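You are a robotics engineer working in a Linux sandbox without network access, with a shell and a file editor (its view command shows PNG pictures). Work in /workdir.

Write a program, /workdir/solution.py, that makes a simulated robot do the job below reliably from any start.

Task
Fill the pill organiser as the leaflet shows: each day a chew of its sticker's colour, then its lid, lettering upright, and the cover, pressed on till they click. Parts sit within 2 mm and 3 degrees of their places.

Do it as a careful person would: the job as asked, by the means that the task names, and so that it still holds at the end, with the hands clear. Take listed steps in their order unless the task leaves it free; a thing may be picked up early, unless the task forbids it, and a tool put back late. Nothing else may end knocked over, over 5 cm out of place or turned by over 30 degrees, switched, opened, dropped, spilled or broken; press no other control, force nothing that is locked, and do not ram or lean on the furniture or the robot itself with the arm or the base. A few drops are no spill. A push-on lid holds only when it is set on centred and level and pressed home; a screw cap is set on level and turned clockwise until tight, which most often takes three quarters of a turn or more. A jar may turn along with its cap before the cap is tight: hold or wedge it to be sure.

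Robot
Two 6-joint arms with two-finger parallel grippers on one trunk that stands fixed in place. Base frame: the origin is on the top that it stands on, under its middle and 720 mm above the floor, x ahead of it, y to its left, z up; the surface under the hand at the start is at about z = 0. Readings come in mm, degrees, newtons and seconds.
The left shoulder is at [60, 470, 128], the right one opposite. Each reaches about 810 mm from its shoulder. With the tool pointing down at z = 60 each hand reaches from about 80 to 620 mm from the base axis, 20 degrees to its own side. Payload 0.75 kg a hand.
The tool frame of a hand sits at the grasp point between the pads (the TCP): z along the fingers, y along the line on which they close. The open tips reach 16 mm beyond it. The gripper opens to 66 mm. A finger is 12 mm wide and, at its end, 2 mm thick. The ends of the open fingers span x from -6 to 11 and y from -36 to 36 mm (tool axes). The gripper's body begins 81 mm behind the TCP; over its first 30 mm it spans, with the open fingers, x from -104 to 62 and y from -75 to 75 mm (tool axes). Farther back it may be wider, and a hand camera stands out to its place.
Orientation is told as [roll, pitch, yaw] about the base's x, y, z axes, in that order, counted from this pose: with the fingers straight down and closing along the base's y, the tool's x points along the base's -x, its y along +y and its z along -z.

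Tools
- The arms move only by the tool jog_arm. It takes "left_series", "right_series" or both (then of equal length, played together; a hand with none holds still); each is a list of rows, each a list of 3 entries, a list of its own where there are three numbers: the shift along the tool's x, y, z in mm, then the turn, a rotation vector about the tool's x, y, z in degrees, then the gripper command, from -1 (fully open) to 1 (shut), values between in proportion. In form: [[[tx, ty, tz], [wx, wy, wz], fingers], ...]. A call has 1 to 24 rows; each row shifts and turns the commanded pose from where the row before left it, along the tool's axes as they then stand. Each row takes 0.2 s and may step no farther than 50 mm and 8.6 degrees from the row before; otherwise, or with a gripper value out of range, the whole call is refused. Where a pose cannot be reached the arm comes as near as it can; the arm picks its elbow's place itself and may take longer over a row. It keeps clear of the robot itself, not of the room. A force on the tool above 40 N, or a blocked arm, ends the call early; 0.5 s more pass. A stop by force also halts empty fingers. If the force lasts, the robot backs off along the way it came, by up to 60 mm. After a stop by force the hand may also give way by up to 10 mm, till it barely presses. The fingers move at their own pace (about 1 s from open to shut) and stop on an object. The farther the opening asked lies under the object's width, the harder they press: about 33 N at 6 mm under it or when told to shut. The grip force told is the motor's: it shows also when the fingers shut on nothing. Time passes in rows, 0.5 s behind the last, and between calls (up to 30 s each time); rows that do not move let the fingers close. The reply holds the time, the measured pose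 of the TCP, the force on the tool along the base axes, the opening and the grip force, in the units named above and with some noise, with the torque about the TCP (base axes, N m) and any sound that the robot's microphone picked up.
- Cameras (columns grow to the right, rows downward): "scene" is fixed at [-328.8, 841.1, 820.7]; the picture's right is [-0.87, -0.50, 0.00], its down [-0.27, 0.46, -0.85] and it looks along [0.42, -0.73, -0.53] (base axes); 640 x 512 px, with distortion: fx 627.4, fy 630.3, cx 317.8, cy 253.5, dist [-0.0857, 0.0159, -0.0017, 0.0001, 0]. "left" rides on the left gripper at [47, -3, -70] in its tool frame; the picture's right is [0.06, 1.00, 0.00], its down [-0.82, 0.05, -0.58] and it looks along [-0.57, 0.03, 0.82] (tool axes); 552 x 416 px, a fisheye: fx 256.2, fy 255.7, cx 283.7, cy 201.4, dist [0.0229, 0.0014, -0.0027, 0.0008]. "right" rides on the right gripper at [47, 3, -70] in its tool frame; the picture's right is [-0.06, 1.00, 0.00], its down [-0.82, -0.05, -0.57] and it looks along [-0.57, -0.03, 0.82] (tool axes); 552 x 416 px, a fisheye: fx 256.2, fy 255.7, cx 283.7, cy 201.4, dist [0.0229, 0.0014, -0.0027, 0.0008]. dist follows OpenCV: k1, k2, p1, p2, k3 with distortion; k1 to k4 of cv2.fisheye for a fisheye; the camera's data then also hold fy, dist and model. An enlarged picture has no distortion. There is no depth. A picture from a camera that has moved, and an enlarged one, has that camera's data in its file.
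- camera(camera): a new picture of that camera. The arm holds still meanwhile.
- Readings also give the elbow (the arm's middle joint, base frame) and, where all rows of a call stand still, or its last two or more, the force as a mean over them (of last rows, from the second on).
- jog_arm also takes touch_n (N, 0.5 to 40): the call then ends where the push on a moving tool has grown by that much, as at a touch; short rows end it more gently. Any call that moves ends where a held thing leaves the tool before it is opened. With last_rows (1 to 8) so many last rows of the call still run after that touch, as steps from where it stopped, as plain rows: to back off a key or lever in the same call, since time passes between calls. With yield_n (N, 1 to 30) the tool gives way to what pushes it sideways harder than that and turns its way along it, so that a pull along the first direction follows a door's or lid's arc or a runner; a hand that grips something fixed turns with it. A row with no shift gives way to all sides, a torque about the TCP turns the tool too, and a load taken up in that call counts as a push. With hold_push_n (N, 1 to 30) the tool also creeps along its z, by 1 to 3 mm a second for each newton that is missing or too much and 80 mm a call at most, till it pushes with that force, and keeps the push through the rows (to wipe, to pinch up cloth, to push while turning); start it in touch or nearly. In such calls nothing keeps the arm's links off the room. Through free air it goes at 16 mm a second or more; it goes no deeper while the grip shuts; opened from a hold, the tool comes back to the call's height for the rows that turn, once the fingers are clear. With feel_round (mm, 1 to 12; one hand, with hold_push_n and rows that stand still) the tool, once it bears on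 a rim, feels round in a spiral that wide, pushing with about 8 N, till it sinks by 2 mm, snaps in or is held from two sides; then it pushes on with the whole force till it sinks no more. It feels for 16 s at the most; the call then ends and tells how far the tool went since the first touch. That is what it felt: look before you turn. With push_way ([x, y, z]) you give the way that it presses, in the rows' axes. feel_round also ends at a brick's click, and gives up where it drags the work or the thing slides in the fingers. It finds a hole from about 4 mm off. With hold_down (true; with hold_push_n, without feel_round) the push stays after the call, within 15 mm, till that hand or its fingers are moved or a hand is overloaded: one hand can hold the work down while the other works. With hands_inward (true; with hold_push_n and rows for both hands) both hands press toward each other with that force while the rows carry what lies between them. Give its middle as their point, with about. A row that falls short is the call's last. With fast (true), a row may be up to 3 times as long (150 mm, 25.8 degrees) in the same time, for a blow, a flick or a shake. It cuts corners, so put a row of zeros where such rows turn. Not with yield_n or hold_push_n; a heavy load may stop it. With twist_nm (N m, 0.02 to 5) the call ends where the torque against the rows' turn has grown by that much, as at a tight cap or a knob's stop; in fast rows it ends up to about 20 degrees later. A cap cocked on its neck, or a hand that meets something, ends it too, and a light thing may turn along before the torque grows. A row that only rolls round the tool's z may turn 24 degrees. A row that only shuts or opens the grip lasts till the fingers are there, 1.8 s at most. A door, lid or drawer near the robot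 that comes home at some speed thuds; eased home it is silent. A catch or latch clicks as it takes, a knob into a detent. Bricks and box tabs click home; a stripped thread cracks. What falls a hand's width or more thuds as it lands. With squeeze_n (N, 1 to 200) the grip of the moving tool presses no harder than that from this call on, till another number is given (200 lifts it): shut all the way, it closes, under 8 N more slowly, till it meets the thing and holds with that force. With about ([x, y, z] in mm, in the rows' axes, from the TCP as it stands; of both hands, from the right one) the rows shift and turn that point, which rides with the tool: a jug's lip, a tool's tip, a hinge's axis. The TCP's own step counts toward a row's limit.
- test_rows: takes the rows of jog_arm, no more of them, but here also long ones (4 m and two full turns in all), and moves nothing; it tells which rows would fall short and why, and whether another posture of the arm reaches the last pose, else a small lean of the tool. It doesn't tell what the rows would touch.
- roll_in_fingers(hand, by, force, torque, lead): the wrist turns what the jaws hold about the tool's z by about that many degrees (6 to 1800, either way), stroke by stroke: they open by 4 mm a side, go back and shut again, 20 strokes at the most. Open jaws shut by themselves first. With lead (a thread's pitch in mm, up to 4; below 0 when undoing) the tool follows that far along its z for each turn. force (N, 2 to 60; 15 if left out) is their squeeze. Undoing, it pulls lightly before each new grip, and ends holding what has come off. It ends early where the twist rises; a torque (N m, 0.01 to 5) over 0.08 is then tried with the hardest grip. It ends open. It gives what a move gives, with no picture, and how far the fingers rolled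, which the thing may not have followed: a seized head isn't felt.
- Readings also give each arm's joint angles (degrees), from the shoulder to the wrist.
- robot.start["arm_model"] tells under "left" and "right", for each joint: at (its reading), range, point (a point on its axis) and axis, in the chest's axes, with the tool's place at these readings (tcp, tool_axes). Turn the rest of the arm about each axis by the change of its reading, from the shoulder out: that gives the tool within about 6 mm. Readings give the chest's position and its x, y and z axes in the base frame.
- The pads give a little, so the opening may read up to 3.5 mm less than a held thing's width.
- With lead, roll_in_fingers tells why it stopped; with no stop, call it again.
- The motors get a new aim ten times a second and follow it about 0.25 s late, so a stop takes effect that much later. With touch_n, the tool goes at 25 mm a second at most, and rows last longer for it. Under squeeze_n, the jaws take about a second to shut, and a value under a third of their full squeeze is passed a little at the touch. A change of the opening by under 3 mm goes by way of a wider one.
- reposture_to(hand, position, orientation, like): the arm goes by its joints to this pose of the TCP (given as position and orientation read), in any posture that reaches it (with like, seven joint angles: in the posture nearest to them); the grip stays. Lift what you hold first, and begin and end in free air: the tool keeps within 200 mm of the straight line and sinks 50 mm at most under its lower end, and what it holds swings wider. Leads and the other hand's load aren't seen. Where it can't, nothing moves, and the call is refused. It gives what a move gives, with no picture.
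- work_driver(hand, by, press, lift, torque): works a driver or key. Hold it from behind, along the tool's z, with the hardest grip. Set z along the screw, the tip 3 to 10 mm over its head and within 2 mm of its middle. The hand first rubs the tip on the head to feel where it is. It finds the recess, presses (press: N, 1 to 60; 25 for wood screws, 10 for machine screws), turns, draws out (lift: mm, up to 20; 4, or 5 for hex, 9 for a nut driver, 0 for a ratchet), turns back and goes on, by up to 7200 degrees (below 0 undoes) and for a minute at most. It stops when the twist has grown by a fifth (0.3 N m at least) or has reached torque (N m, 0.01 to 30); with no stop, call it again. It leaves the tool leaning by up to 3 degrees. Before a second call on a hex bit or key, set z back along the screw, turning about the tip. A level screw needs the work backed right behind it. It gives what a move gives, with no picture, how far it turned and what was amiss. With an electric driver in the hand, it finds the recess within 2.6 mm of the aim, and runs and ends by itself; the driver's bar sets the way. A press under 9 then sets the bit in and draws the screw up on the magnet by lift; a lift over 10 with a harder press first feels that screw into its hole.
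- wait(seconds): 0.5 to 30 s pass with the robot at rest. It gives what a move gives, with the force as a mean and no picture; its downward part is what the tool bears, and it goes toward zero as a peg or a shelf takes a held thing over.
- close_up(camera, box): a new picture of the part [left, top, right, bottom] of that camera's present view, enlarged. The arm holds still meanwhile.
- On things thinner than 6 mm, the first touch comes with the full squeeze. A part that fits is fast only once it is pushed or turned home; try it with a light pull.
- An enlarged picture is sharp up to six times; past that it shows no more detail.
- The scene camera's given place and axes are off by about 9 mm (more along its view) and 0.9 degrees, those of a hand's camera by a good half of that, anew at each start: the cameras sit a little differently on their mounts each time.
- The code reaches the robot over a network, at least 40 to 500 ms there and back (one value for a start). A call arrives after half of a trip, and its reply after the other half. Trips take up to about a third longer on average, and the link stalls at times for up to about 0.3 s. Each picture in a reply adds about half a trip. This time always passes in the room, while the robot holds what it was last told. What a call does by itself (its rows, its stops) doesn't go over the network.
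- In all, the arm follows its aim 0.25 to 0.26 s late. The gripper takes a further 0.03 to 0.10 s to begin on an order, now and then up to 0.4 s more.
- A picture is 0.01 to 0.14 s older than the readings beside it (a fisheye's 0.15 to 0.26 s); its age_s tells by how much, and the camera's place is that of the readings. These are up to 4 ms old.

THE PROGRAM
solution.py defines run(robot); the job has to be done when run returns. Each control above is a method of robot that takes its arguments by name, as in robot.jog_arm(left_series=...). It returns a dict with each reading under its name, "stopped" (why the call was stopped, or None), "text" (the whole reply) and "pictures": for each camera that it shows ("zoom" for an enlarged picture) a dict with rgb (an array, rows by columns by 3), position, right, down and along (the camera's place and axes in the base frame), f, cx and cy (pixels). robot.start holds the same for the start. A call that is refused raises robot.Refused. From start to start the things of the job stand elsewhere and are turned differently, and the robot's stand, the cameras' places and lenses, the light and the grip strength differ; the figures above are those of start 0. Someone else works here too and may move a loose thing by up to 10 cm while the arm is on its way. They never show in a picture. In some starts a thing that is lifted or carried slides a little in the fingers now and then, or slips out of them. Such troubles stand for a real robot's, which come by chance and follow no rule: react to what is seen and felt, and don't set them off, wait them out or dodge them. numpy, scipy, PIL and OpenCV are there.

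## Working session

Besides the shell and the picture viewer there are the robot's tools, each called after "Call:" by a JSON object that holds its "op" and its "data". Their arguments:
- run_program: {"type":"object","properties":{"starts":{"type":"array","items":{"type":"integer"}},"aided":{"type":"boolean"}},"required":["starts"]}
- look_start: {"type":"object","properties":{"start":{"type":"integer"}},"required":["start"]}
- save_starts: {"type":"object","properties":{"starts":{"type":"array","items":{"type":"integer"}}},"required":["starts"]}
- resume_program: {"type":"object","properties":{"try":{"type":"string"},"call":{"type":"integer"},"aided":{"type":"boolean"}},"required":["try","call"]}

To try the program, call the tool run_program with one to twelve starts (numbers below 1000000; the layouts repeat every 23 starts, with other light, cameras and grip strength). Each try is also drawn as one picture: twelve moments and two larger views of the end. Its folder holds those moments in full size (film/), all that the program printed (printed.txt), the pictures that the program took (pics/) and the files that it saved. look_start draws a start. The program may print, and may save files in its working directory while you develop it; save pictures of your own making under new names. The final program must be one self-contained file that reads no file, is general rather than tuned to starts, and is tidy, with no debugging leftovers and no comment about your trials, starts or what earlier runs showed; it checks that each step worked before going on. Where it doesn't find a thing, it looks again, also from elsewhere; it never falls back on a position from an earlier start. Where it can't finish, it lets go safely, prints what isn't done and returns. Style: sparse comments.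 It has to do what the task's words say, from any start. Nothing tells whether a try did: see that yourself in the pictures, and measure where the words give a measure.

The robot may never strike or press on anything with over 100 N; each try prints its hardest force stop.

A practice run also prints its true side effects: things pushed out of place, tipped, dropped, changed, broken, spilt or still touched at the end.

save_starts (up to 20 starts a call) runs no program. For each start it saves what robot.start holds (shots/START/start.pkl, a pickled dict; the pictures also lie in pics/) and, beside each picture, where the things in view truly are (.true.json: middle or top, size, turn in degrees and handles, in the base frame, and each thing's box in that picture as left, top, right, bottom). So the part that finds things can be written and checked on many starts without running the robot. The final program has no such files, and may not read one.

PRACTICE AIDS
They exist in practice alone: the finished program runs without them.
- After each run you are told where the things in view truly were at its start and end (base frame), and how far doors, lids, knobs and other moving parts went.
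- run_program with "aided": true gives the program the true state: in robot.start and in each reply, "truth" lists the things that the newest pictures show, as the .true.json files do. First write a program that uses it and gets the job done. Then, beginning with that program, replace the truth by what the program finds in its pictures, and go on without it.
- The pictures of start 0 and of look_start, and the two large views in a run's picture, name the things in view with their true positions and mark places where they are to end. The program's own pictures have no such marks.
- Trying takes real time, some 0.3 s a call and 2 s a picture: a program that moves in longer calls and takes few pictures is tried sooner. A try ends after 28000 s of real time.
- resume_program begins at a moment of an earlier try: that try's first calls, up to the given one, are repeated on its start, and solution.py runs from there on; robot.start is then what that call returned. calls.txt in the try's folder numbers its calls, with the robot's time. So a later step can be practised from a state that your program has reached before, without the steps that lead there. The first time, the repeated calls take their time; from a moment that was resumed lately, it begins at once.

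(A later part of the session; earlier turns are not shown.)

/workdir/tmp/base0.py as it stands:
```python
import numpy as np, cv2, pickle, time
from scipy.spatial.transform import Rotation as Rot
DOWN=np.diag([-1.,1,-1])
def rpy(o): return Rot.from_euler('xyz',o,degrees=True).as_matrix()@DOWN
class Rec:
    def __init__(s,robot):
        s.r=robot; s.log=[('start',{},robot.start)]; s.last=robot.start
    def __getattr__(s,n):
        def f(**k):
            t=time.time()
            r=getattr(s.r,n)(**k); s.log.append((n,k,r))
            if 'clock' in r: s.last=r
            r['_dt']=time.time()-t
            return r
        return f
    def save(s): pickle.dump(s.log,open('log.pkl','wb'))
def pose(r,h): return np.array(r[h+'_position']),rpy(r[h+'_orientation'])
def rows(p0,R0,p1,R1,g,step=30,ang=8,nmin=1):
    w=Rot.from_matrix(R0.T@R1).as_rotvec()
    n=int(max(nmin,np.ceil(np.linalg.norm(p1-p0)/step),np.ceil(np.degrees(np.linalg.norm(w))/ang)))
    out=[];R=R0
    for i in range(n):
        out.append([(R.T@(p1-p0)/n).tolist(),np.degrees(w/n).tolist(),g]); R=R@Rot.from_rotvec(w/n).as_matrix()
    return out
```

```bash
cd /workdir; d=$(ls -d runs/* | tail -1); echo $d; cut -c1-900 $d/printed.txt; ls $d/pics | grep png | tr '\n' ' '
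```

```text
runs/005_start14
go [300, 300, 220] [0, 0, 0] 7
2.1 [301.8, 300.2, 219.4] [0.1, 0.3, 0.2] [6.0, -4.1, 3.4] 66.0 [35.0, -11.8, 0.0, 104.6, 0.2, 87.5, 35.1] None [] 1.5
clock: 2.1
left_position: [301.8, 300.2, 219.4]
left_orientation: [0.1, 0.3, 0.2]
left_contact_force: [6.0, -4.1, 3.4]
left_torque: [0.18, 0.14, 0.02]
left_finger_gap: 66.0
left_grasp_force: 0.1
left_joint angles: [35.0, -11.8, 0.0, 104.6, 0.2, 87.5, 35.1]
left_elbow: [58.2, 471.9, 434.1]
right_position: [381.7, -249.4, 218.9]
right_orientation: [-0.5, 0.6, 0.2]
right_contact_force: [-0.3, -1.2, -0.6]
right_torque: [0.0, -0.04, -0.04]
right_finger_gap: 66.0
right_grasp_force: 0.0
right_joint angles: [34.5, 6.5, 0.0, 83.6, 0.0, 90.7, 34.2]
right_elbow: [137.1, -417.0, 419.0]
left joints allow a turn about the tool's z of: [210.0, -140.0]
chest position: [-0.0, -0.2, 128.0]
chest axes: [[1.0, 0.0, 0.0], [0.0, 1.0, 0.0], [0.0, 0.0, 1.0]]
go [330, -120, 150] [0, 0, 90] 12
5.3 [330.1, -123.0, 151.1] [-0.1, 0.5, 89.5] [-4.9, -6.5, -0.2] 66.0 [52.3, 17.1, 0.0, 81.9, -0.4, 81.5, -37.2] None [] 2.2
6.4 [330.2, -122.7, 151.1] [-0.1, 0.5, 89.5] [-4.9, -6.7, -0.7] 66.0 [52.3, 17.1, 0.0, 81.9, -0.4, 81.5, -37.2] None [] 1.5
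7.4 [330.3, -122.6, 151.2] [-0.1, 0.5, 89.5] [-4.6, -6.6, -1.0] 66.0 [52.3, 17.1, 0.0, 81.8, -0.4, 81.5, -37.2] None [] 0.7
8.5 [330.5, -122.2, 151.0] [-0.1, 0.4, 89.6] [-2.1, -3.2, 1.3] 66.0 [52.3, 17.1, 0.0, 81.8, -0.4, 81.4, -37.3] None [] 0.7
9.5 [330.6, -122.1, 150.9] [-0.1, 0.4, 89.7] [-1.0, -1.2, 0.8] 66.0 [52.3, 17.1, 0.0, 81.8, -0.4, 81.4, -37.4] None [] 0.7
10.5 [330.7, -121.9, 150.7] [-0.2, 0.3, 89.8] [3.1, 2.8, 2.3] 66.0 [52.3, 17.1, 0.0, 81.8, -0.4, 81.3, -37.5] None [] 0.8
11.5 [330.5, -122.2, 150.0] [-0.1, 0.4, 89.8] [4.2, 4.0, 3.1] 66.0 [52.3, 17.1, 0.0, 82.0, -0.4, 81.2, -37.5] None [] 1.4
12.6 [330.5, -122.3, 149.8] [-0.1, 0.4, 89.8] [3.7, 4.4, 2.3] 66.0 [52.3, 17.1, 0.0, 82.0, -0.4, 81.2, -37.5] None [] 0.7
13.6 [330.5, -122.4, 149.7] [-0.1, 0.4, 89.8] [2.6, 3.6, 2.6] 66.0 [52.3, 17.1, 0.0, 82.1, -0.4, 81.1, -37.5] None [] 0.8
14.7 [330.5, -122.4, 149.7] [-0.1, 0.4, 89.8] [-4.0, -4.5, -1.7] 66.0 [52.3, 17.1, 0.0, 82.1, -0.4, 81.1, -37.5] None [] 0.7
15.7 [330.8, -122.0, 150.2] [-0.2, 0.3, 89.8] [-5.7, -7.0, -2.7] 66.0 [52.3, 17.1, 0.0, 81.9, -0.4, 81.1, -37.5] None [] 0.8
17.5 [330.9, -121.9, 150.4] [-0.2, 0.3, 89.8] [-4.5, -6.6, -2.2] 66.0 [52.3, 17.1, 0.0, 81.9, -0.4, 81.2, -37.5] None [] 1.9
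go [330, -120, 80] [0, 0, 90] 3
18.9 [331.9, -118.8, 85.3] [-0.5, -0.1, 90.0] [1.3, 1.0, 4.4] 66.0 [52.4, 20.5, 0.0, 89.6, -0.4, 69.5, -37.5] None [] 1.2
go [330, -40, 80] [0, 0, -90] 23
24.8 [328.0, -41.3, 75.1] [-0.4, -0.3, -89.9] [-6.4, -10.5, -0.7] 17.7 [57.9, 33.6, 0.0, 69.9, 0.2, 76.9, 147.7] None [] 4.0
go [320, -180, 90] [0, 0, 0] 12
28.7 [318.7, -178.3, 84.2] [-0.3, 0.7, 0.1] [8.0, 8.6, -1.7] 0.0 [48.3, 11.9, 0.0, 102.9, 0.4, 66.0, 48.0] None [] 2.2
{'stopped': None, 'text': 'right hand would fall short: row 1, 2 (row 1: the arm is stretched; short by 67.0 mm and 0.0 degrees; no clear posture reaches the last pose from here; it does with the tool turned by [30.0, 0.0, 0.0] degrees about the base axes)', 'right hand would fall short': 'row 1, 2 (row 1: the arm is stretched; short by 67.0 mm and 0.0 degrees; no clear posture reaches the last pose from here; it does with the tool turned by [30.0, 0.0, 0.0] degrees about the base axes)', 'truth': [{'name': 'calcium chew', 'centre': [374.0, 93.0, 7.0], 'size': [18.0, 18.0, 14.0], 'yaw': -83.0, 'tilt': 0, 'foot_top_z': [0.0, 14.0]}, {'name': 'iron chew', 'centre': [220.0, 188.0, 7.0], 'size': [18.0, 18.0, 14.0], 'yaw': -90.0, 'tilt': 0, 'foot_top_z': [0.0, 14.0]}, {'name': 'calcium chew', 'centre': [246.0, 90.0, 7.0], 'size': [18.0, 18.0, 14.0], 'yaw': -160.0, 'tilt': 0, 'foot_top_z': [0.
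{'stopped': None, 'text': 'every row is in reach', 'every row is in reach': '', 'truth': [{'name': 'calcium chew', 'centre': [374.0, 93.0, 7.0], 'size': [18.0, 18.0, 14.0], 'yaw': -83.0, 'tilt': 0, 'foot_top_z': [0.0, 14.0]}, {'name': 'iron chew', 'centre': [220.0, 188.0, 7.0], 'size': [18.0, 18.0, 14.0], 'yaw': -90.0, 'tilt': 0, 'foot_top_z': [0.0, 14.0]}, {'name': 'calcium chew', 'centre': [246.0, 90.0, 7.0], 'size': [18.0, 18.0, 14.0], 'yaw': -160.0, 'tilt': 0, 'foot_top_z': [0.0, 14.0]}, {'name': 'zinc chew', 'centre': [440.0, 136.0, 7.0], 'size': [18.0, 18.0, 14.0], 'yaw': -86.0, 'tilt': 0, 'foot_top_z': [0.0, 14.0]}, {'name': 'iron chew', 'centre': [458.0, 180.0, 7.0], 'size': [18.0, 18.0, 14.0], 'yaw': -137.0, 'tilt': 0, 'foot_top_z': [0.0, 14.0]}, {'name': 'calcium chew', 'centre': [213.0, 42.0, 7.0], 'size': [18.0, 18.0, 14.0], 'yaw': -63.0, 'tilt': 0, 'foot_top_z': [0.0, 14.0]}
{'stopped': None, 'text': "right hand would fall short: row 2 (row 2: the arm would meet the robot's body; short by 19.0 mm and 0.0 degrees; no clear posture reaches the last pose from here; it does with the tool turned by [0.0, 30.0, 1.0] degrees about the base axes)", 'right hand would fall short': "row 2 (row 2: the arm would meet the robot's body; short by 19.0 mm and 0.0 degrees; no clear posture reaches the last pose from here; it does with the tool turned by [0.0, 30.0, 1.0] degrees about the base axes)", 'truth': [{'name': 'calcium chew', 'centre': [374.0, 93.0, 7.0], 'size': [18.0, 18.0, 14.0], 'yaw': -83.0, 'tilt': 0, 'foot_top_z': [0.0, 14.0]}, {'name': 'iron chew', 'centre': [220.0, 188.0, 7.0], 'size': [18.0, 18.0, 14.0], 'yaw': -90.0, 'tilt': 0, 'foot_top_z': [0.0, 14.0]}, {'name': 'calcium chew', 'centre': [246.0, 90.0, 7.0], 'size': [18.0, 18.0, 14.0], 'yaw': -160.0, 'til
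000_left.png 000_right.png 000_scene.png 018_zoom.png 021_zoom.png 023_zoom.png 
```

```bash
cd /workdir/runs/005_start14/pics; python3 -c "
import cv2,numpy as np,glob
cv2.imwrite('/workdir/tmp/a.png',np.hstack([cv2.imread(f) for f in sorted(glob.glob('*zoom.png'))]))
"; cat 018_zoom.json
```

```text
{"position": [327.8, -166.4, 154.5], "right": [-0.998, 0.0617, -0.0092], "down": [0.0451, 0.815, 0.5777], "along": [0.0432, 0.5762, -0.8161], "f": 258.8, "cx": 296.5, "cy": 375.4, "age_s": 0.204}
```

View /workdir/tmp/a.png

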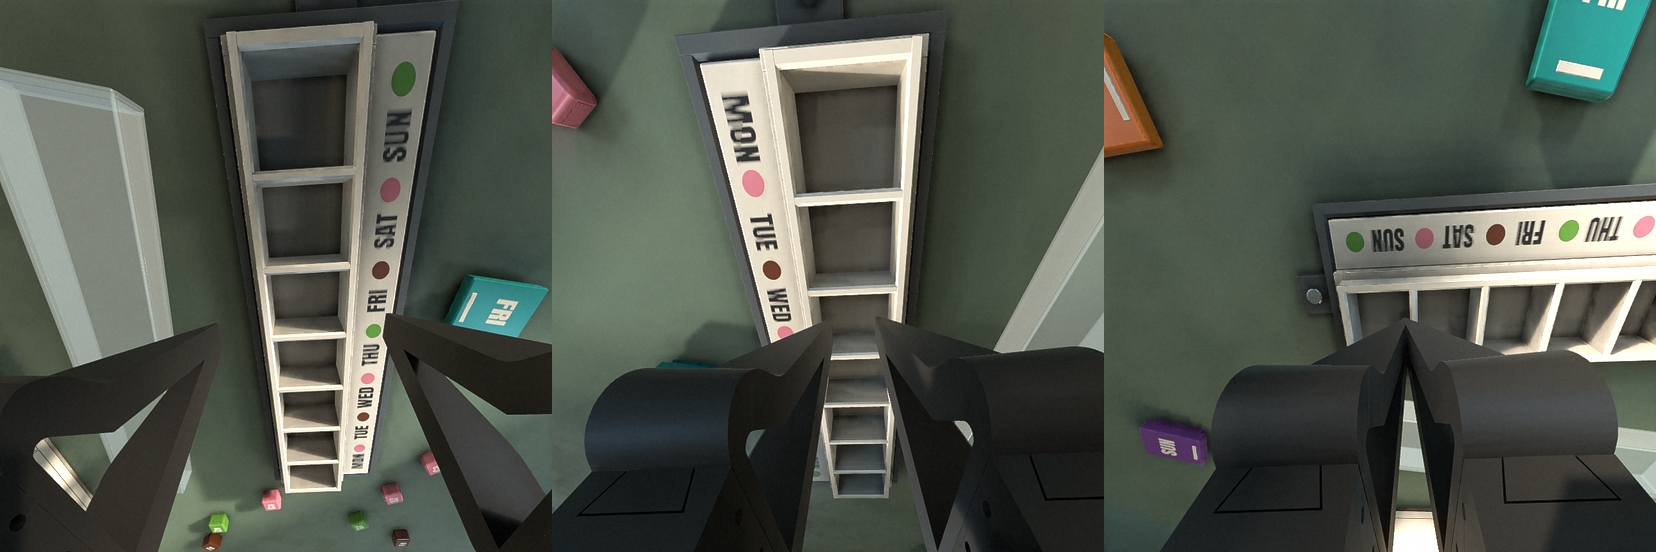

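```bash
cd /workdir; cat > tmp/cam.py <<'E'
import numpy as np, cv2, pickle, json
from scipy.spatial.transform import Rotation as Rot
from scipy.optimize import least_squares
np.set_printoptions(precision=2,suppress=True,linewidth=170)
DOWN=np.diag([-1.,1,-1])
def rpy(o): return Rot.from_euler('xyz',o,degrees=True).as_matrix()@DOWN
def rv(w): return Rot.from_rotvec(w).as_matrix()
def camRt(p):
    R=np.array([p['right'],p['down'],p['along']],float).T
    u,_,v=np.linalg.svd(R); return u@v,np.array(p['position'],float)
def proj(p,X):
    m=p.get('model'); f=p['f']; fy=p.get('fy',f)
    if m=='fisheye':
        r=np.hypot(X[...,0],X[...,1])+1e-9; t=np.arctan2(r,X[...,2]); k=p['dist']
        d=t*(1+k[0]*t**2+k[1]*t**4+k[2]*t**6+k[3]*t**8)
        a,b=X[...,0]*d/r,X[...,1]*d/r
    else:
        a,b=X[...,0]/X[...,2],X[...,1]/X[...,2]
        if m=='radial':
            k1,k2,p1,p2,k3=p['dist']; r2=a*a+b*b; s=1+k1*r2+k2*r2**2+k3*r2**3
            a,b=a*s+2*p1*a*b+p2*(r2+2*a*a),b*s+p1*(r2+2*b*b)+2*p2*a*b
    return np.stack([p['cx']+f*a,p['cy']+fy*b],-1)
E
cat > tmp/boxpnp.py <<'E'
import sys; sys.path.insert(0,'tmp')
from cam import *
import glob,os
S=np.array([[x,y,z] for x in(-.5,.5) for y in(-.5,.5) for z in(-.5,.5)])
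for s in sorted(int(x) for x in os.listdir('shots')):
    d=pickle.load(open(f'shots/{s}/start.pkl','rb'))
    for h in ('left','right'):
        p=d['pictures'][h]; R,t=camRt(p)
        th=[x for x in json.load(open(f'shots/{s}/pics/000_{h}.true.json'))['things'] if 'box' in x and ('lid' in x['name'] or 'chew' in x['name'])]
        if len(th)<4: continue
        C=[(S*x['size'])@rv([0,0,np.radians(x['yaw'])]).T+[x['centre'][0],x['centre'][1],x['size'][2]/2] for x in th]
        def res(v):
            R2=rv(v[:3])@R; o=[]
            for c,x in zip(C,th):
                u=proj(p,(c-t-v[3:])@R2); o+=list(np.r_[u.min(0),u.max(0)]-x['box'])
            return np.array(o)
        r=least_squares(res,np.zeros(6),loss='soft_l1')
        v=r.x; P=np.array(d[h+'_position']); dT=rv(v[:3])@(P-t)+t+v[3:]-P
        print(s,h[0],len(th),'rot',np.degrees(v[:3]),'cam',v[3:].round(1),'tcp',dT.round(1),'rms %.2f'%np.sqrt(np.mean(r.fun**2)),np.round(d[h+'_joint angles']).astype(int)[[0,1,3,5,6]])
E
python3 tmp/boxpnp.py
```

```text
0 l 12 rot [ 1.3  -3.57  0.69] cam [ -9.5  -7.5 -13.7] tcp [ -5.3  -5.3 -10.5] rms 6.29 [ 64  47  18 116  64]
0 r 7 rot [ 3.21 -3.29 -2.3 ] cam [ -9.  -12.5 -14.7] tcp [ -5.1 -10.6 -12.1] rms 5.12 [  5   0  80 101   4]
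1 l 13 rot [-1.59  1.13 -2.91] cam [ 0.6  4.5 -3. ] tcp [-0.8  0.2 -3.9] rms 3.75 [ 61  23  49 109  61]
1 r 11 rot [ 1.8   3.23 -2.42] cam [ 6.1 -5.1 -6.9] tcp [ 1.9 -4.7 -9.5] rms 4.19 [29  2 89 90 29]
2 l 11 rot [-0.98  1.32 -1.3 ] cam [ 4.   3.8 -4.7] tcp [ 2.4  1.5 -5.8] rms 6.16 [51 12 76 93 51]
2 r 11 rot [ 0.2  -2.65 -0.7 ] cam [-1.2 -6.3 -8.8] tcp [ 1.9 -6.6 -6.6] rms 5.06 [42 12 76 93 42]
3 l 14 rot [-1.32  1.84 -3.04] cam [-5.9  3.4 -1.7] tcp [-8.  -0.6 -3.2] rms 5.34 [ 54  28  47 106  54]
3 r 12 rot [-0.91 -2.   -1.48] cam [-11.  -12.8   0.9] tcp [ -8.7 -15.2   2.7] rms 2.71 [ 49   2  73 106  49]
4 l 11 rot [-1.02  0.81  0.83] cam [0.7 1.  9.2] tcp [-0.3  0.4  8.5] rms 3.65 [ 55  32  45 104  54]
4 r 13 rot [ 1.21 -3.61 -1.79] cam [-11.2   7.4 -11. ] tcp [-7.   7.3 -8. ] rms 3.55 [ 49   3  71 107  49]
5 l 14 rot [-2.39 -0.28 -2.36] cam [ 4.3  1.  -0.7] tcp [ 4.7 -3.8 -0.6] rms 4.43 [53 23 60 98 53]
5 r 13 rot [ 0.2  -1.52 -0.94] cam [-5.6  0.9 -9.1] tcp [-3.8  0.4 -7.9] rms 3.59 [40  5 81 94 40]
6 l 10 rot [0.17 2.09 3.52] cam [16.  -1.3  0.2] tcp [13.1  1.6 -1.5] rms 6.69 [51 12 76 93 51]
6 r 12 rot [ 0.33 -5.46 -2.98] cam [-17.4   7.8  -4.4] tcp [-11.1   5.7   0.2] rms 4.12 [51 10 78 92 51]
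7 r 13 rot [-2.29 -3.48 -0.92] cam [-14.3  -2.2  -0.1] tcp [-10.2  -5.7   3.1] rms 3.75 [38 -6 89 98 37]
8 l 12 rot [ 0.22 -3.43 -0.82] cam [-19.7  -4.1   0.2] tcp [-15.6  -4.5   3.1] rms 6.05 [ 56  37  37 107  55]
8 r 13 rot [ 0.1  -0.08  0.87] cam [ 0.3 -5.3 -5.5] tcp [ 0.5 -4.5 -5.4] rms 1.45 [ 49  -2  81 101  49]
9 l 11 rot [-0.25 -0.74  0.63] cam [-6.8 -4.9 -1.5] tcp [-5.9 -4.7 -0.9] rms 6.59 [53 24 59 98 53]
9 r 11 rot [-1.92 -5.08 -0.88] cam [-11.7   3.  -10.2] tcp [-5.8  0.  -5.7] rms 6.13 [42 13 75 93 42]
10 l 12 rot [-4.08  3.79  2.22] cam [ 1.   1.8 11.7] tcp [-3.8 -1.6  8.6] rms 6.22 [53 22 61 98 53]
10 r 7 rot [-2.28 -1.35 -1.81] cam [ 1.7  4.7 -7.2] tcp [ 3.1  0.4 -5.8] rms 9.00 [39  2 89 90 39]
11 l 9 rot [ 0.39 -1.71  1.4 ] cam [-2.8 -2.  -0.7] tcp [-0.8 -0.4  0.7] rms 6.12 [53 24 59 98 53]
11 r 13 rot [ 1.31 -1.02 -0.43] cam [-5.7  6.3  2. ] tcp [-4.4  7.6  2.8] rms 5.72 [41 10 79 92 41]
12 l 14 rot [-0.62 -0.47 -1.06] cam [-3.4  4.4  9.5] tcp [-2.8  2.8  9.9] rms 4.60 [ 63  37  27 117  62]
12 r 12 rot [-3.16 -1.12  1.7 ] cam [ 2.8 -2.7  1.7] tcp [ 4.3 -5.2  2.9] rms 1.78 [ 49  -3  74 110  49]
13 l 12 rot [-3.18  0.22  1.87] cam [-14.9  -2.6  -4.4] tcp [-15.3  -5.   -4.6] rms 6.20 [40  5 85 90 40]
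13 r 13 rot [-2.57 -2.84 -3.95] cam [-9.1 -2.7 -2.4] tcp [-6.2 -9.1  0.3] rms 5.02 [52 18 67 96 52]
14 l 10 rot [ 1.88 -0.98  0.4 ] cam [-6.7 -6.   0.9] tcp [-5.6 -3.4  1.9] rms 4.92 [53 23 60 98 53]
14 r 13 rot [-1.46  1.07  0.33] cam [-3.6 -0.8 11.7] tcp [-4.9 -2.4 10.9] rms 6.54 [34  6 84 91 34]
15 l 9 rot [-0.41 -0.6  -0.17] cam [8.1 1.1 4.4] tcp [8.8 0.5 4.8] rms 6.43 [41 10 79 92 41]
15 r 11 rot [ 0.32 -0.32  2.38] cam [-6.1 -6.8 -1.3] tcp [-5.6 -4.5 -1.1] rms 5.47 [51 10 79 92 51]
16 l 11 rot [-0.78  1.59  1.16] cam [1.6 7.1 7.6] tcp [-0.5  7.1  6.2] rms 6.06 [ 56  42  27 112  56]
16 r 13 rot [-0.49 -2.85 -1.28] cam [-14.    3.1  -0.6] tcp [-10.7   1.4   1.8] rms 3.42 [38 -3 86 98 38]
17 l 14 rot [-1.26  1.63  0.35] cam [ 6.4 -3.5  4.8] tcp [ 4.3 -4.8  3.4] rms 5.94 [ 52  17  61 102  52]
17 r 13 rot [ 1.07 -1.69 -1.31] cam [-19.5  10.1   9.4] tcp [-17.6  10.3  10.7] rms 3.75 [ 50   8  72 101  50]
18 l 9 rot [2.84 0.5  5.1 ] cam [ 2.6 -2.   2.6] tcp [1.3 5.6 2.6] rms 3.26 [ 55  35  40 106  55]
18 r 8 rot [ 5.31 -2.77 -2.52] cam [-15.2  -4.9   2.3] tcp [-11.9  -0.5   4.6] rms 5.01 [ 0 -4 98 87  0]
19 l 7 rot [-6.02 -3.5  -1.13] cam [-29.1 -17.  -35.6] tcp [-24.9 -25.2 -32.5] rms 4.40 [ 0 -4 88 96  0]
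19 r 10 rot [ 0.86 -3.68 -1.73] cam [-27.   -4.4  -6.5] tcp [-22.7  -4.8  -3.5] rms 4.29 [20 -6 90 97 20]
20 l 13 rot [-0.22 -2.23 -3.03] cam [-22.    2.3  -6.3] tcp [-19.2  -0.5  -4.5] rms 6.10 [ 52  18  63 100  52]
20 r 14 rot [-0.85 -1.89 -1.08] cam [-12.7   0.5   7.8] tcp [-10.5  -1.4   9.4] rms 4.24 [51  8 76 96 50]
21 l 9 rot [ 3.82 -0.54 -0.03] cam [ 5.7 -7.3 -7.2] tcp [ 6.4 -2.7 -6.4] rms 7.69 [53 20 65 96 52]
21 r 14 rot [0.24 0.72 1.35] cam [-1.3 -1.5 -8.6] tcp [-2.1 -0.1 -9.2] rms 4.52 [ 60  10  67 104  60]
22 r 9 rot [-3.66 -1.68 -4.1 ] cam [ 1.7  2.6 -4. ] tcp [ 3.3 -5.2 -2.2] rms 6.67 [ 12 -23  97 107  12]
23 l 11 rot [ 1.28 -1.54  0.95] cam [ 6.1 -9.8 -1.6] tcp [ 7.9 -7.4 -0.2] rms 8.94 [ 56  47  18 116  56]
23 r 14 rot [ 1.36 -0.75 -1.41] cam [-7.4 -1.1 -3.6] tcp [-6.5 -0.6 -3. ] rms 2.57 [ 37  -5  76 111  37]
24 l 12 rot [-2.23  1.74 -2.12] cam [3.  8.3 3. ] tcp [1.  3.9 1.6] rms 4.91 [53 23 60 98 53]
24 r 13 rot [ 0.62  1.04 -2.99] cam [-8.   2.7 10. ] tcp [-9.5  1.1  9.2] rms 4.78 [50  6 79 96 50]
25 l 12 rot [-0.61  1.26 -1.2 ] cam [-1.4  7.6 -0.8] tcp [-2.9  5.9 -1.9] rms 7.24 [51 12 76 93 51]
25 r 13 rot [-0.04 -3.34 -1.1 ] cam [-1.1  6.  -3.2] tcp [ 2.9  5.  -0.4] rms 6.23 [51 13 75 93 51]
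46 l 11 rot [ 0.96 -1.95 -0.3 ] cam [ 3.7 -5.3 -1.4] tcp [ 6.1 -4.4  0.3] rms 8.41 [ 56  38  34 109  56]
46 r 8 rot [ 3.19 -3.01 -1.5 ] cam [-12.3  -7.5 -10.5] tcp [-8.7 -4.9 -8. ] rms 4.61 [12 -1 83 99 12]
47 l 12 rot [-1.83  1.38 -2.91] cam [-7.9  1.7  9.3] tcp [-9.6 -2.8  8.2] rms 5.47 [54 25 58 99 53]
47 r 13 rot [ 0.93  2.61 -2.45] cam [ 5.4 -2.6 -7.6] tcp [ 1.9 -3.3 -9.7] rms 3.99 [ 49   3  71 107  49]
```

```bash
cd /workdir; cat tmp/base0.py > solution.py; sed -n '/^def rv/,$p' tmp/cam.py >> solution.py; cat >> solution.py <<'E'
def run(robot):
    R=Rec(robot)
    def go(h,p,o,g=-1,**k):
        p0,R0=pose(R.last,h)
        rr=rows(p0,R0,np.array(p,float),rpy(o),g,**k)
        for i in range(0,len(rr),24):
            r=R.jog_arm(**{h+'_series':rr[i:i+24]})
        return r
    sc=robot.start['pictures']['scene']; Rc,tc=camRt(sc)
    T={t['name']:t for t in robot.start['truth']}
    def zs(X,w=50):
        u=proj(sc,(np.array(X)-tc)@Rc); R.close_up(camera='scene',box=[int(u[0]-w),int(u[1]-.8*w),int(u[0]+w),int(u[1]+.8*w)])
    go('left',[300,400,250],[0,0,0])
    o=np.array(T['pill organiser']['centre']); c=np.array(T['organiser cover']['centre'])
    zs(o+[0,110,0]); zs(o-[0,110,0]); zs(T['friday lid']['centre']); zs(c+[0,110,0]); zs(T['calcium chew']['centre']); zs(T['tuesday lid']['centre'])
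    def zh(h,X,w=45):
        r=R.camera(camera=h); p=r['pictures'][h]; Rc,tc=camRt(p)
        u=proj(p,(np.array(X)-tc)@Rc); u=np.clip(u,w,[552-w,416-w]); R.close_up(camera=h,box=[int(u[0]-w),int(u[1]-w),int(u[0]+w),int(u[1]+w)])
    go('right',o+[10,-120,70],[0,0,90]); zh('right',o+[0,-110,10],90)
    go('right',o+[-50,-130,70],[0,0,0]); zh('right',o+[0,-110,10],80)
    go('right',o+[-20,-170,50],[35,0,90]); zh('right',o+[0,-120,0],80)
    go('right',o+[0,-20,120],[0,0,0]); zh('right',o+[0,0,0],150)
    go('right',o+[0,-300,150],[0,0,0])
    go('left',o+[10,140,70],[0,0,-90]); zh('left',o+[0,110,10],80)
    go('left',o+[-40,140,70],[0,0,0]); zh('left',o+[0,110,10],80)
    R.save()
E
```

```text
(no output)
```

Call:
{"op": "run_program", "data": {"starts": [1], "aided": true}}

```text
start 1: the program ran to its end; ended at 38 s after 26 calls; force stops 0; side effects: none; picture: runs/006_start1/film.png
truly, at the start (base frame, mm): calcium chew middle [414.0, 141.0, 7.0], turned 129.0 degrees; iron chew middle [479.0, 79.0, 7.0], turned -35.0 degrees; calcium chew middle [250.0, 106.0, 7.0], turned 116.0 degrees; zinc chew middle [328.0, 137.0, 7.0], turned -13.0 degrees; iron chew middle [298.0, 89.0, 7.0], turned 137.0 degrees; calcium chew middle [164.0, 64.0, 7.0], turned -97.0 degrees; zinc chew middle [284.0, 249.0, 7.0], turned -161.0 degrees; monday lid middle [516.0, -401.0, 8.0], turned 30.0 degrees; tuesday lid middle [203.0, -277.0, 8.0], turned 90.0 degrees; wednesday lid middle [403.0, -488.0, 8.0], turned -127.0 degrees; thursday lid middle [366.0, -322.0, 8.0], turned 23.0 degrees; friday lid middle [122.0, -92.0, 8.0], turned -55.0 degrees; saturday lid middle [264.0, -370.0, 8.0], turned -128.0 degrees; sunday lid middle [187.0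, -446.0, 8.0], turned -122.0 degrees; organiser cover middle [463.0, -138.0, 13.0], turned -82.0 degrees; pill organiser middle [318.0, -90.0, 20.0], turned -90.0 degrees
truly, at the end (base frame, mm): calcium chew middle [414.0, 141.0, 7.0], turned 129.0 degrees; iron chew middle [479.0, 79.0, 7.0], turned -35.0 degrees; calcium chew middle [250.0, 106.0, 7.0], turned 116.0 degrees; zinc chew middle [328.0, 137.0, 7.0], turned -13.0 degrees; iron chew middle [298.0, 89.0, 7.0], turned 137.0 degrees; calcium chew middle [164.0, 64.0, 7.0], turned -97.0 degrees; zinc chew middle [284.0, 249.0, 7.0], turned -161.0 degrees; monday lid middle [516.0, -401.0, 8.0], turned 30.0 degrees; tuesday lid middle [203.0, -277.0, 8.0], turned 90.0 degrees; wednesday lid middle [403.0, -488.0, 8.0], turned -127.0 degrees; thursday lid middle [366.0, -322.0, 8.0], turned 23.0 degrees; friday lid middle [122.0, -92.0, 8.0], turned -55.0 degrees; saturday lid middle [264.0, -370.0, 8.0], turned -128.0 degrees; sunday lid middle [187.0, -446.0, 8.0], turned -122.0 degrees; organiser cover middle [463.0, -138.0, 13.0], turned -82.0 degrees; pill organiser middle [318.0, -90.0, 20.0], turned -90.0 degrees
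```

```bash
cd /workdir; d=$(ls -d runs/* | tail -1); echo $d; cut -c1-300 $d/printed.txt; cd $d/pics; ls *zoom.png | tr '\n' ' '; python3 -c "
import cv2,numpy as np,glob
f=[cv2.imread(f) for f in sorted(glob.glob('*zoom.png'))]
cv2.imwrite('/workdir/tmp/a.png',np.vstack([np.hstack(f[0:3]),np.hstack(f[3:6])]))
cv2.imwrite('/workdir/tmp/b.png',np.vstack([np.hstack(f[6:9]),np.hstack(f[9:12])]))
"
```

```text
runs/006_start1
002_zoom.png 003_zoom.png 004_zoom.png 005_zoom.png 007_zoom.png 008_zoom.png 012_zoom.png 015_zoom.png 019_zoom.png 023_zoom.png 028_zoom.png 032_zoom.png 
```

View /workdir/tmp/a.png

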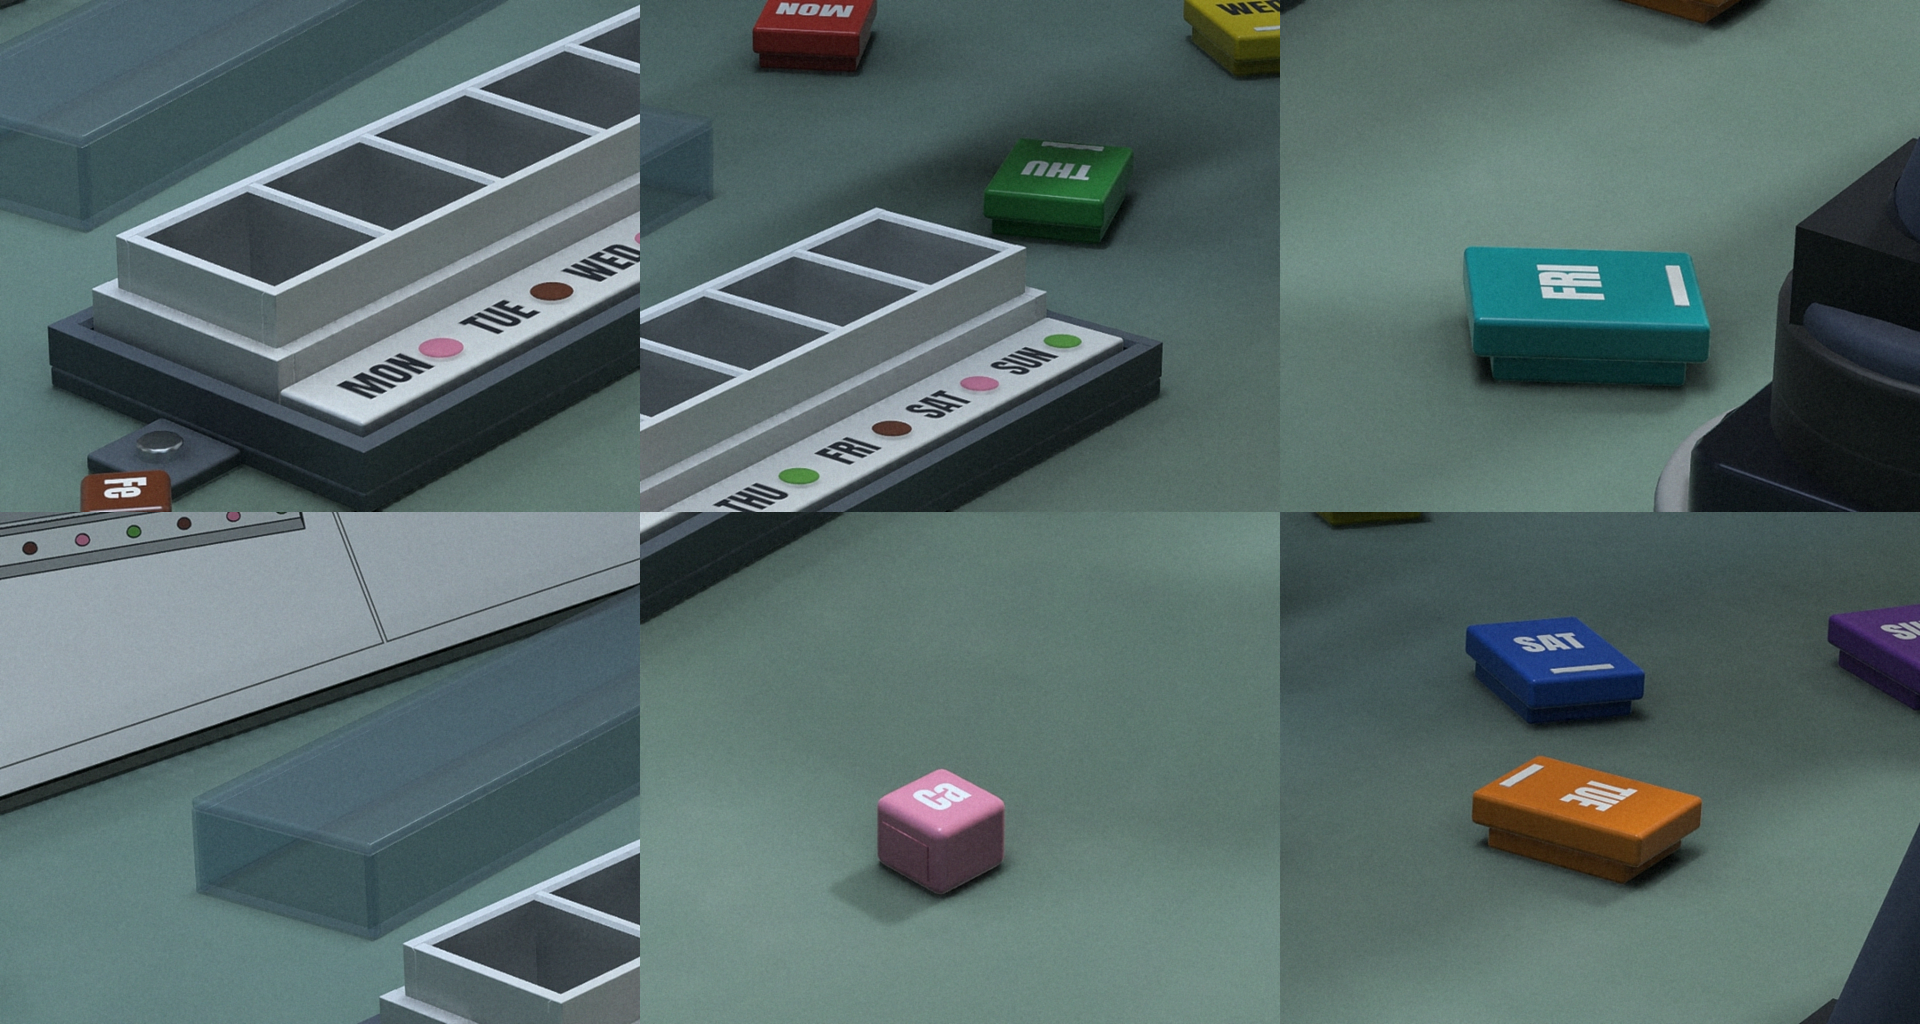

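View /workdir/tmp/b.png

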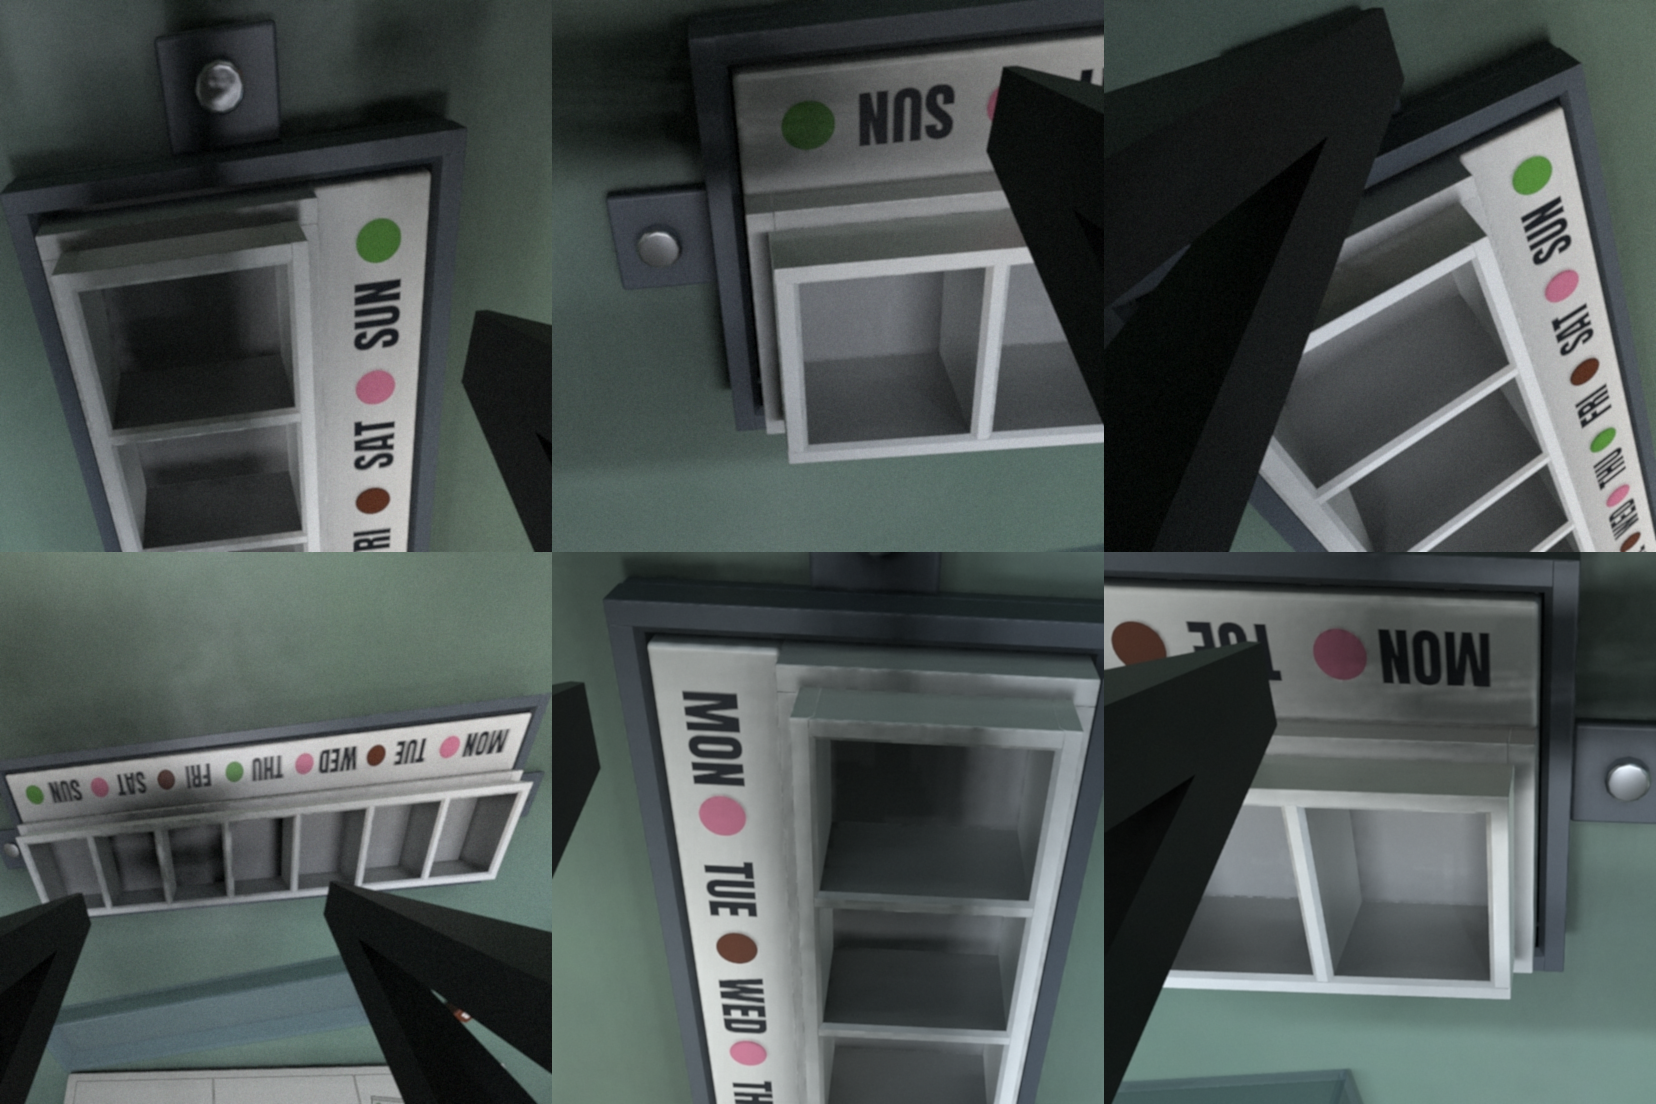

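```bash
cd /workdir; cat > tmp/geo1.py <<'E'
import sys; sys.path.insert(0,'tmp')
from cam import *
log=pickle.load(open('runs/006_start1/log.pkl','rb'))
Z=[r['pictures']['zoom'] for n,k,r in log if n=='close_up']
P0=dict(tx=45,ty=137,tz=15,sz=14,hz=21,rx=24,ry=128,cx=21,cy=16.5,dx=-28,dy=10,pit=36,fz=8)
names=list(P0)
def pts(v):
    g=dict(zip(names,v)); globals().update(g)
    Y=lambda i:(3-i)*pit
    D=lambda i:(dx,Y(i)-dy,sz+.5)
    return {0:[((12+rx,ry,35),(117,236)),((12-rx,ry,35),(276,296)),((12+cx,Y(0)+cy,35),(139,236)),((12-cx,Y(0)+cy,35),(276,286)),((12+cx,Y(0)-cy,35),(247,193)),((12-cx,Y(0)-cy,35),(375,236)),
      ((40,132,hz),(93,289)),((-16,132,hz),(282,362)),((-16,132,sz),(282,391)),((-40,132,sz),(363,423)),((tx,ty,tz),(49,324)),((-tx,ty,tz),(362,450)),((tx,ty,0),(52,384)),((-tx,ty,0),(364,510)),(D(0),(441,348)),(D(1),(552,292))],
    1:[((12+rx,-ry,35),(236,209)),((12-rx,-ry,35),(385,246)),((-16,-132,hz),(406,291)),((-tx,-ty,tz),(521,342)),((-40,-132,sz),(482,337)),(D(6),(423,342)),(D(5),(339,384)),(D(4),(251,428)),(D(3),(158,476))],
    6:[((12+rx,-ry,35),(53,274)),((12-rx,-ry,35),(307,240)),((12+cx,Y(6)-cy,35),(78,292)),((12-cx,Y(6)-cy,35),(289,262)),((12+cx,Y(6)+cy,35),(114,431)),((12-cx,Y(6)+cy,35),(298,411)),((40,-132,hz),(38,235)),((-16,-132,hz),(316,197)),((-40,-132,sz),(430,172)),((tx,-ty,tz),(2,192)),((-tx,-ty,tz),(466,128)),(D(6),(378,240)),(D(5),(375,386)),(D(4),(372,500))],
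    7:[((12-rx,-ry,35),(224,268)),((12+rx,-ry,35),(238,463)),((12-cx,Y(6)-cy,35),(244,281)),((12+cx,Y(6)-cy,35),(255,445)),((12-cx,Y(6)+cy,35),(434,266)),((12+cx,Y(6)+cy,35),(421,434)),((12+cx,Y(6)+cy,fz),(390,353)),((40,-132,hz),(215,434)),((-16,-132,hz),(194,215)),((-40,-132,sz),(180,70)),((tx,-ty,tz),(184,431)),(D(6),(256,125))],
    9:[((12-rx,ry,35),(531,783-552)),((12+rx,ry,35),(497,878-552)),((12-rx,-ry,35),(19,842-552)),((-40,132,sz),(531,713-552)),((-40,-132,sz),(6,775-552))]+[(D(i),(u,w-552)) for i,(u,w) in enumerate([(449,746),(376,755),(304,763),(234,771),(166,779),(99,787),(34,794)])],
    10:[((12-rx,ry,35),(239,716-552)),((12+rx,ry,35),(530,730-552)),((12-cx,Y(0)+cy,35),(263,737-552)),((12+cx,Y(0)+cy,35),(509,749-552)),((12-cx,Y(0)-cy,35),(267,896-552)),((12+cx,Y(0)-cy,35),(478,906-552)),((-40,132,sz),(96,643-552)),((-tx,ty,tz),(52,598-552)),((-16,132,hz),(225,664-552)),((40,132,hz),(547,680-552)),(D(0),(170,816-552)),(D(1),(184,948-552)),(D(2),(196,1053-552))],
    11:[((12-rx,ry,35),(407,797-552)),((12+rx,ry,35),(406,998-552)),((12-cx,Y(0)+cy,35),(385,811-552)),((12+cx,Y(0)+cy,35),(387,982-552)),((12-cx,Y(0)-cy,35),(194,808-552)),((12+cx,Y(0)-cy,35),(231,980-552)),((12+cx,Y(0)-cy,fz),(257,899-552)),((40,132,hz),(428,972-552)),((-40,132,sz),(434,601-552)),((tx,ty,tz),(460,971-552)),(D(0),(235,654-552))]}
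idx={0:0,1:0,6:1,7:2,9:3,10:4,11:5}
O=np.array([318,-90,0.]);n=len(names)
def res(v):
    o=[]
    for k,l in pts(v[:n]).items():
        R,t=camRt(Z[k]); w=v[n+6*idx[k]:][:6]; R=rv(w[:3])@R; t=t+w[3:]
        o+=list((proj(Z[k],(np.array([a for a,b in l])+O-t)@R)-np.array([b for a,b in l])).ravel())
    return np.array(o)
r=least_squares(res,np.r_[list(P0.values()),np.zeros(36)],x_scale='jac'); r=least_squares(res,r.x,loss='soft_l1',x_scale='jac')
print(dict(zip(names,r.x[:n].round(2).tolist())),np.sqrt(np.mean(r.fun**2)),np.abs(r.fun).max())
for i in range(6): w=r.x[n+6*i:][:6]; print(np.degrees(w[:3]),w[3:])
pickle.dump(r.x[n:],open('tmp/geo1.pkl','wb'))
E
python3 tmp/geo1.py
```

```text
{'tx': 46.78, 'ty': 139.26, 'tz': 14.98, 'sz': 15.96, 'hz': 22.84, 'rx': 23.86, 'ry': 128.08, 'cx': 20.24, 'cy': 16.33, 'dx': -29.64, 'dy': 11.5, 'pit': 36.03, 'fz': 9.47} 1.5235488416836391 6.8085396573635535
[-0.36 -0.37  0.  ] [-1.92 -6.63  2.7 ]
[ 0.33  2.54 -3.44] [-0.72 -2.23 -6.17]
[-0.1   3.68 -3.89] [ 6.79 -4.05 -3.62]
[-0.09  3.23 -2.89] [ 6.44 -5.58 -4.6 ]
[-1.88  1.62 -1.33] [ 0.75 -3.87 -2.19]
[-1.37  1.71 -1.26] [ 4.75  2.4  -0.65]
```

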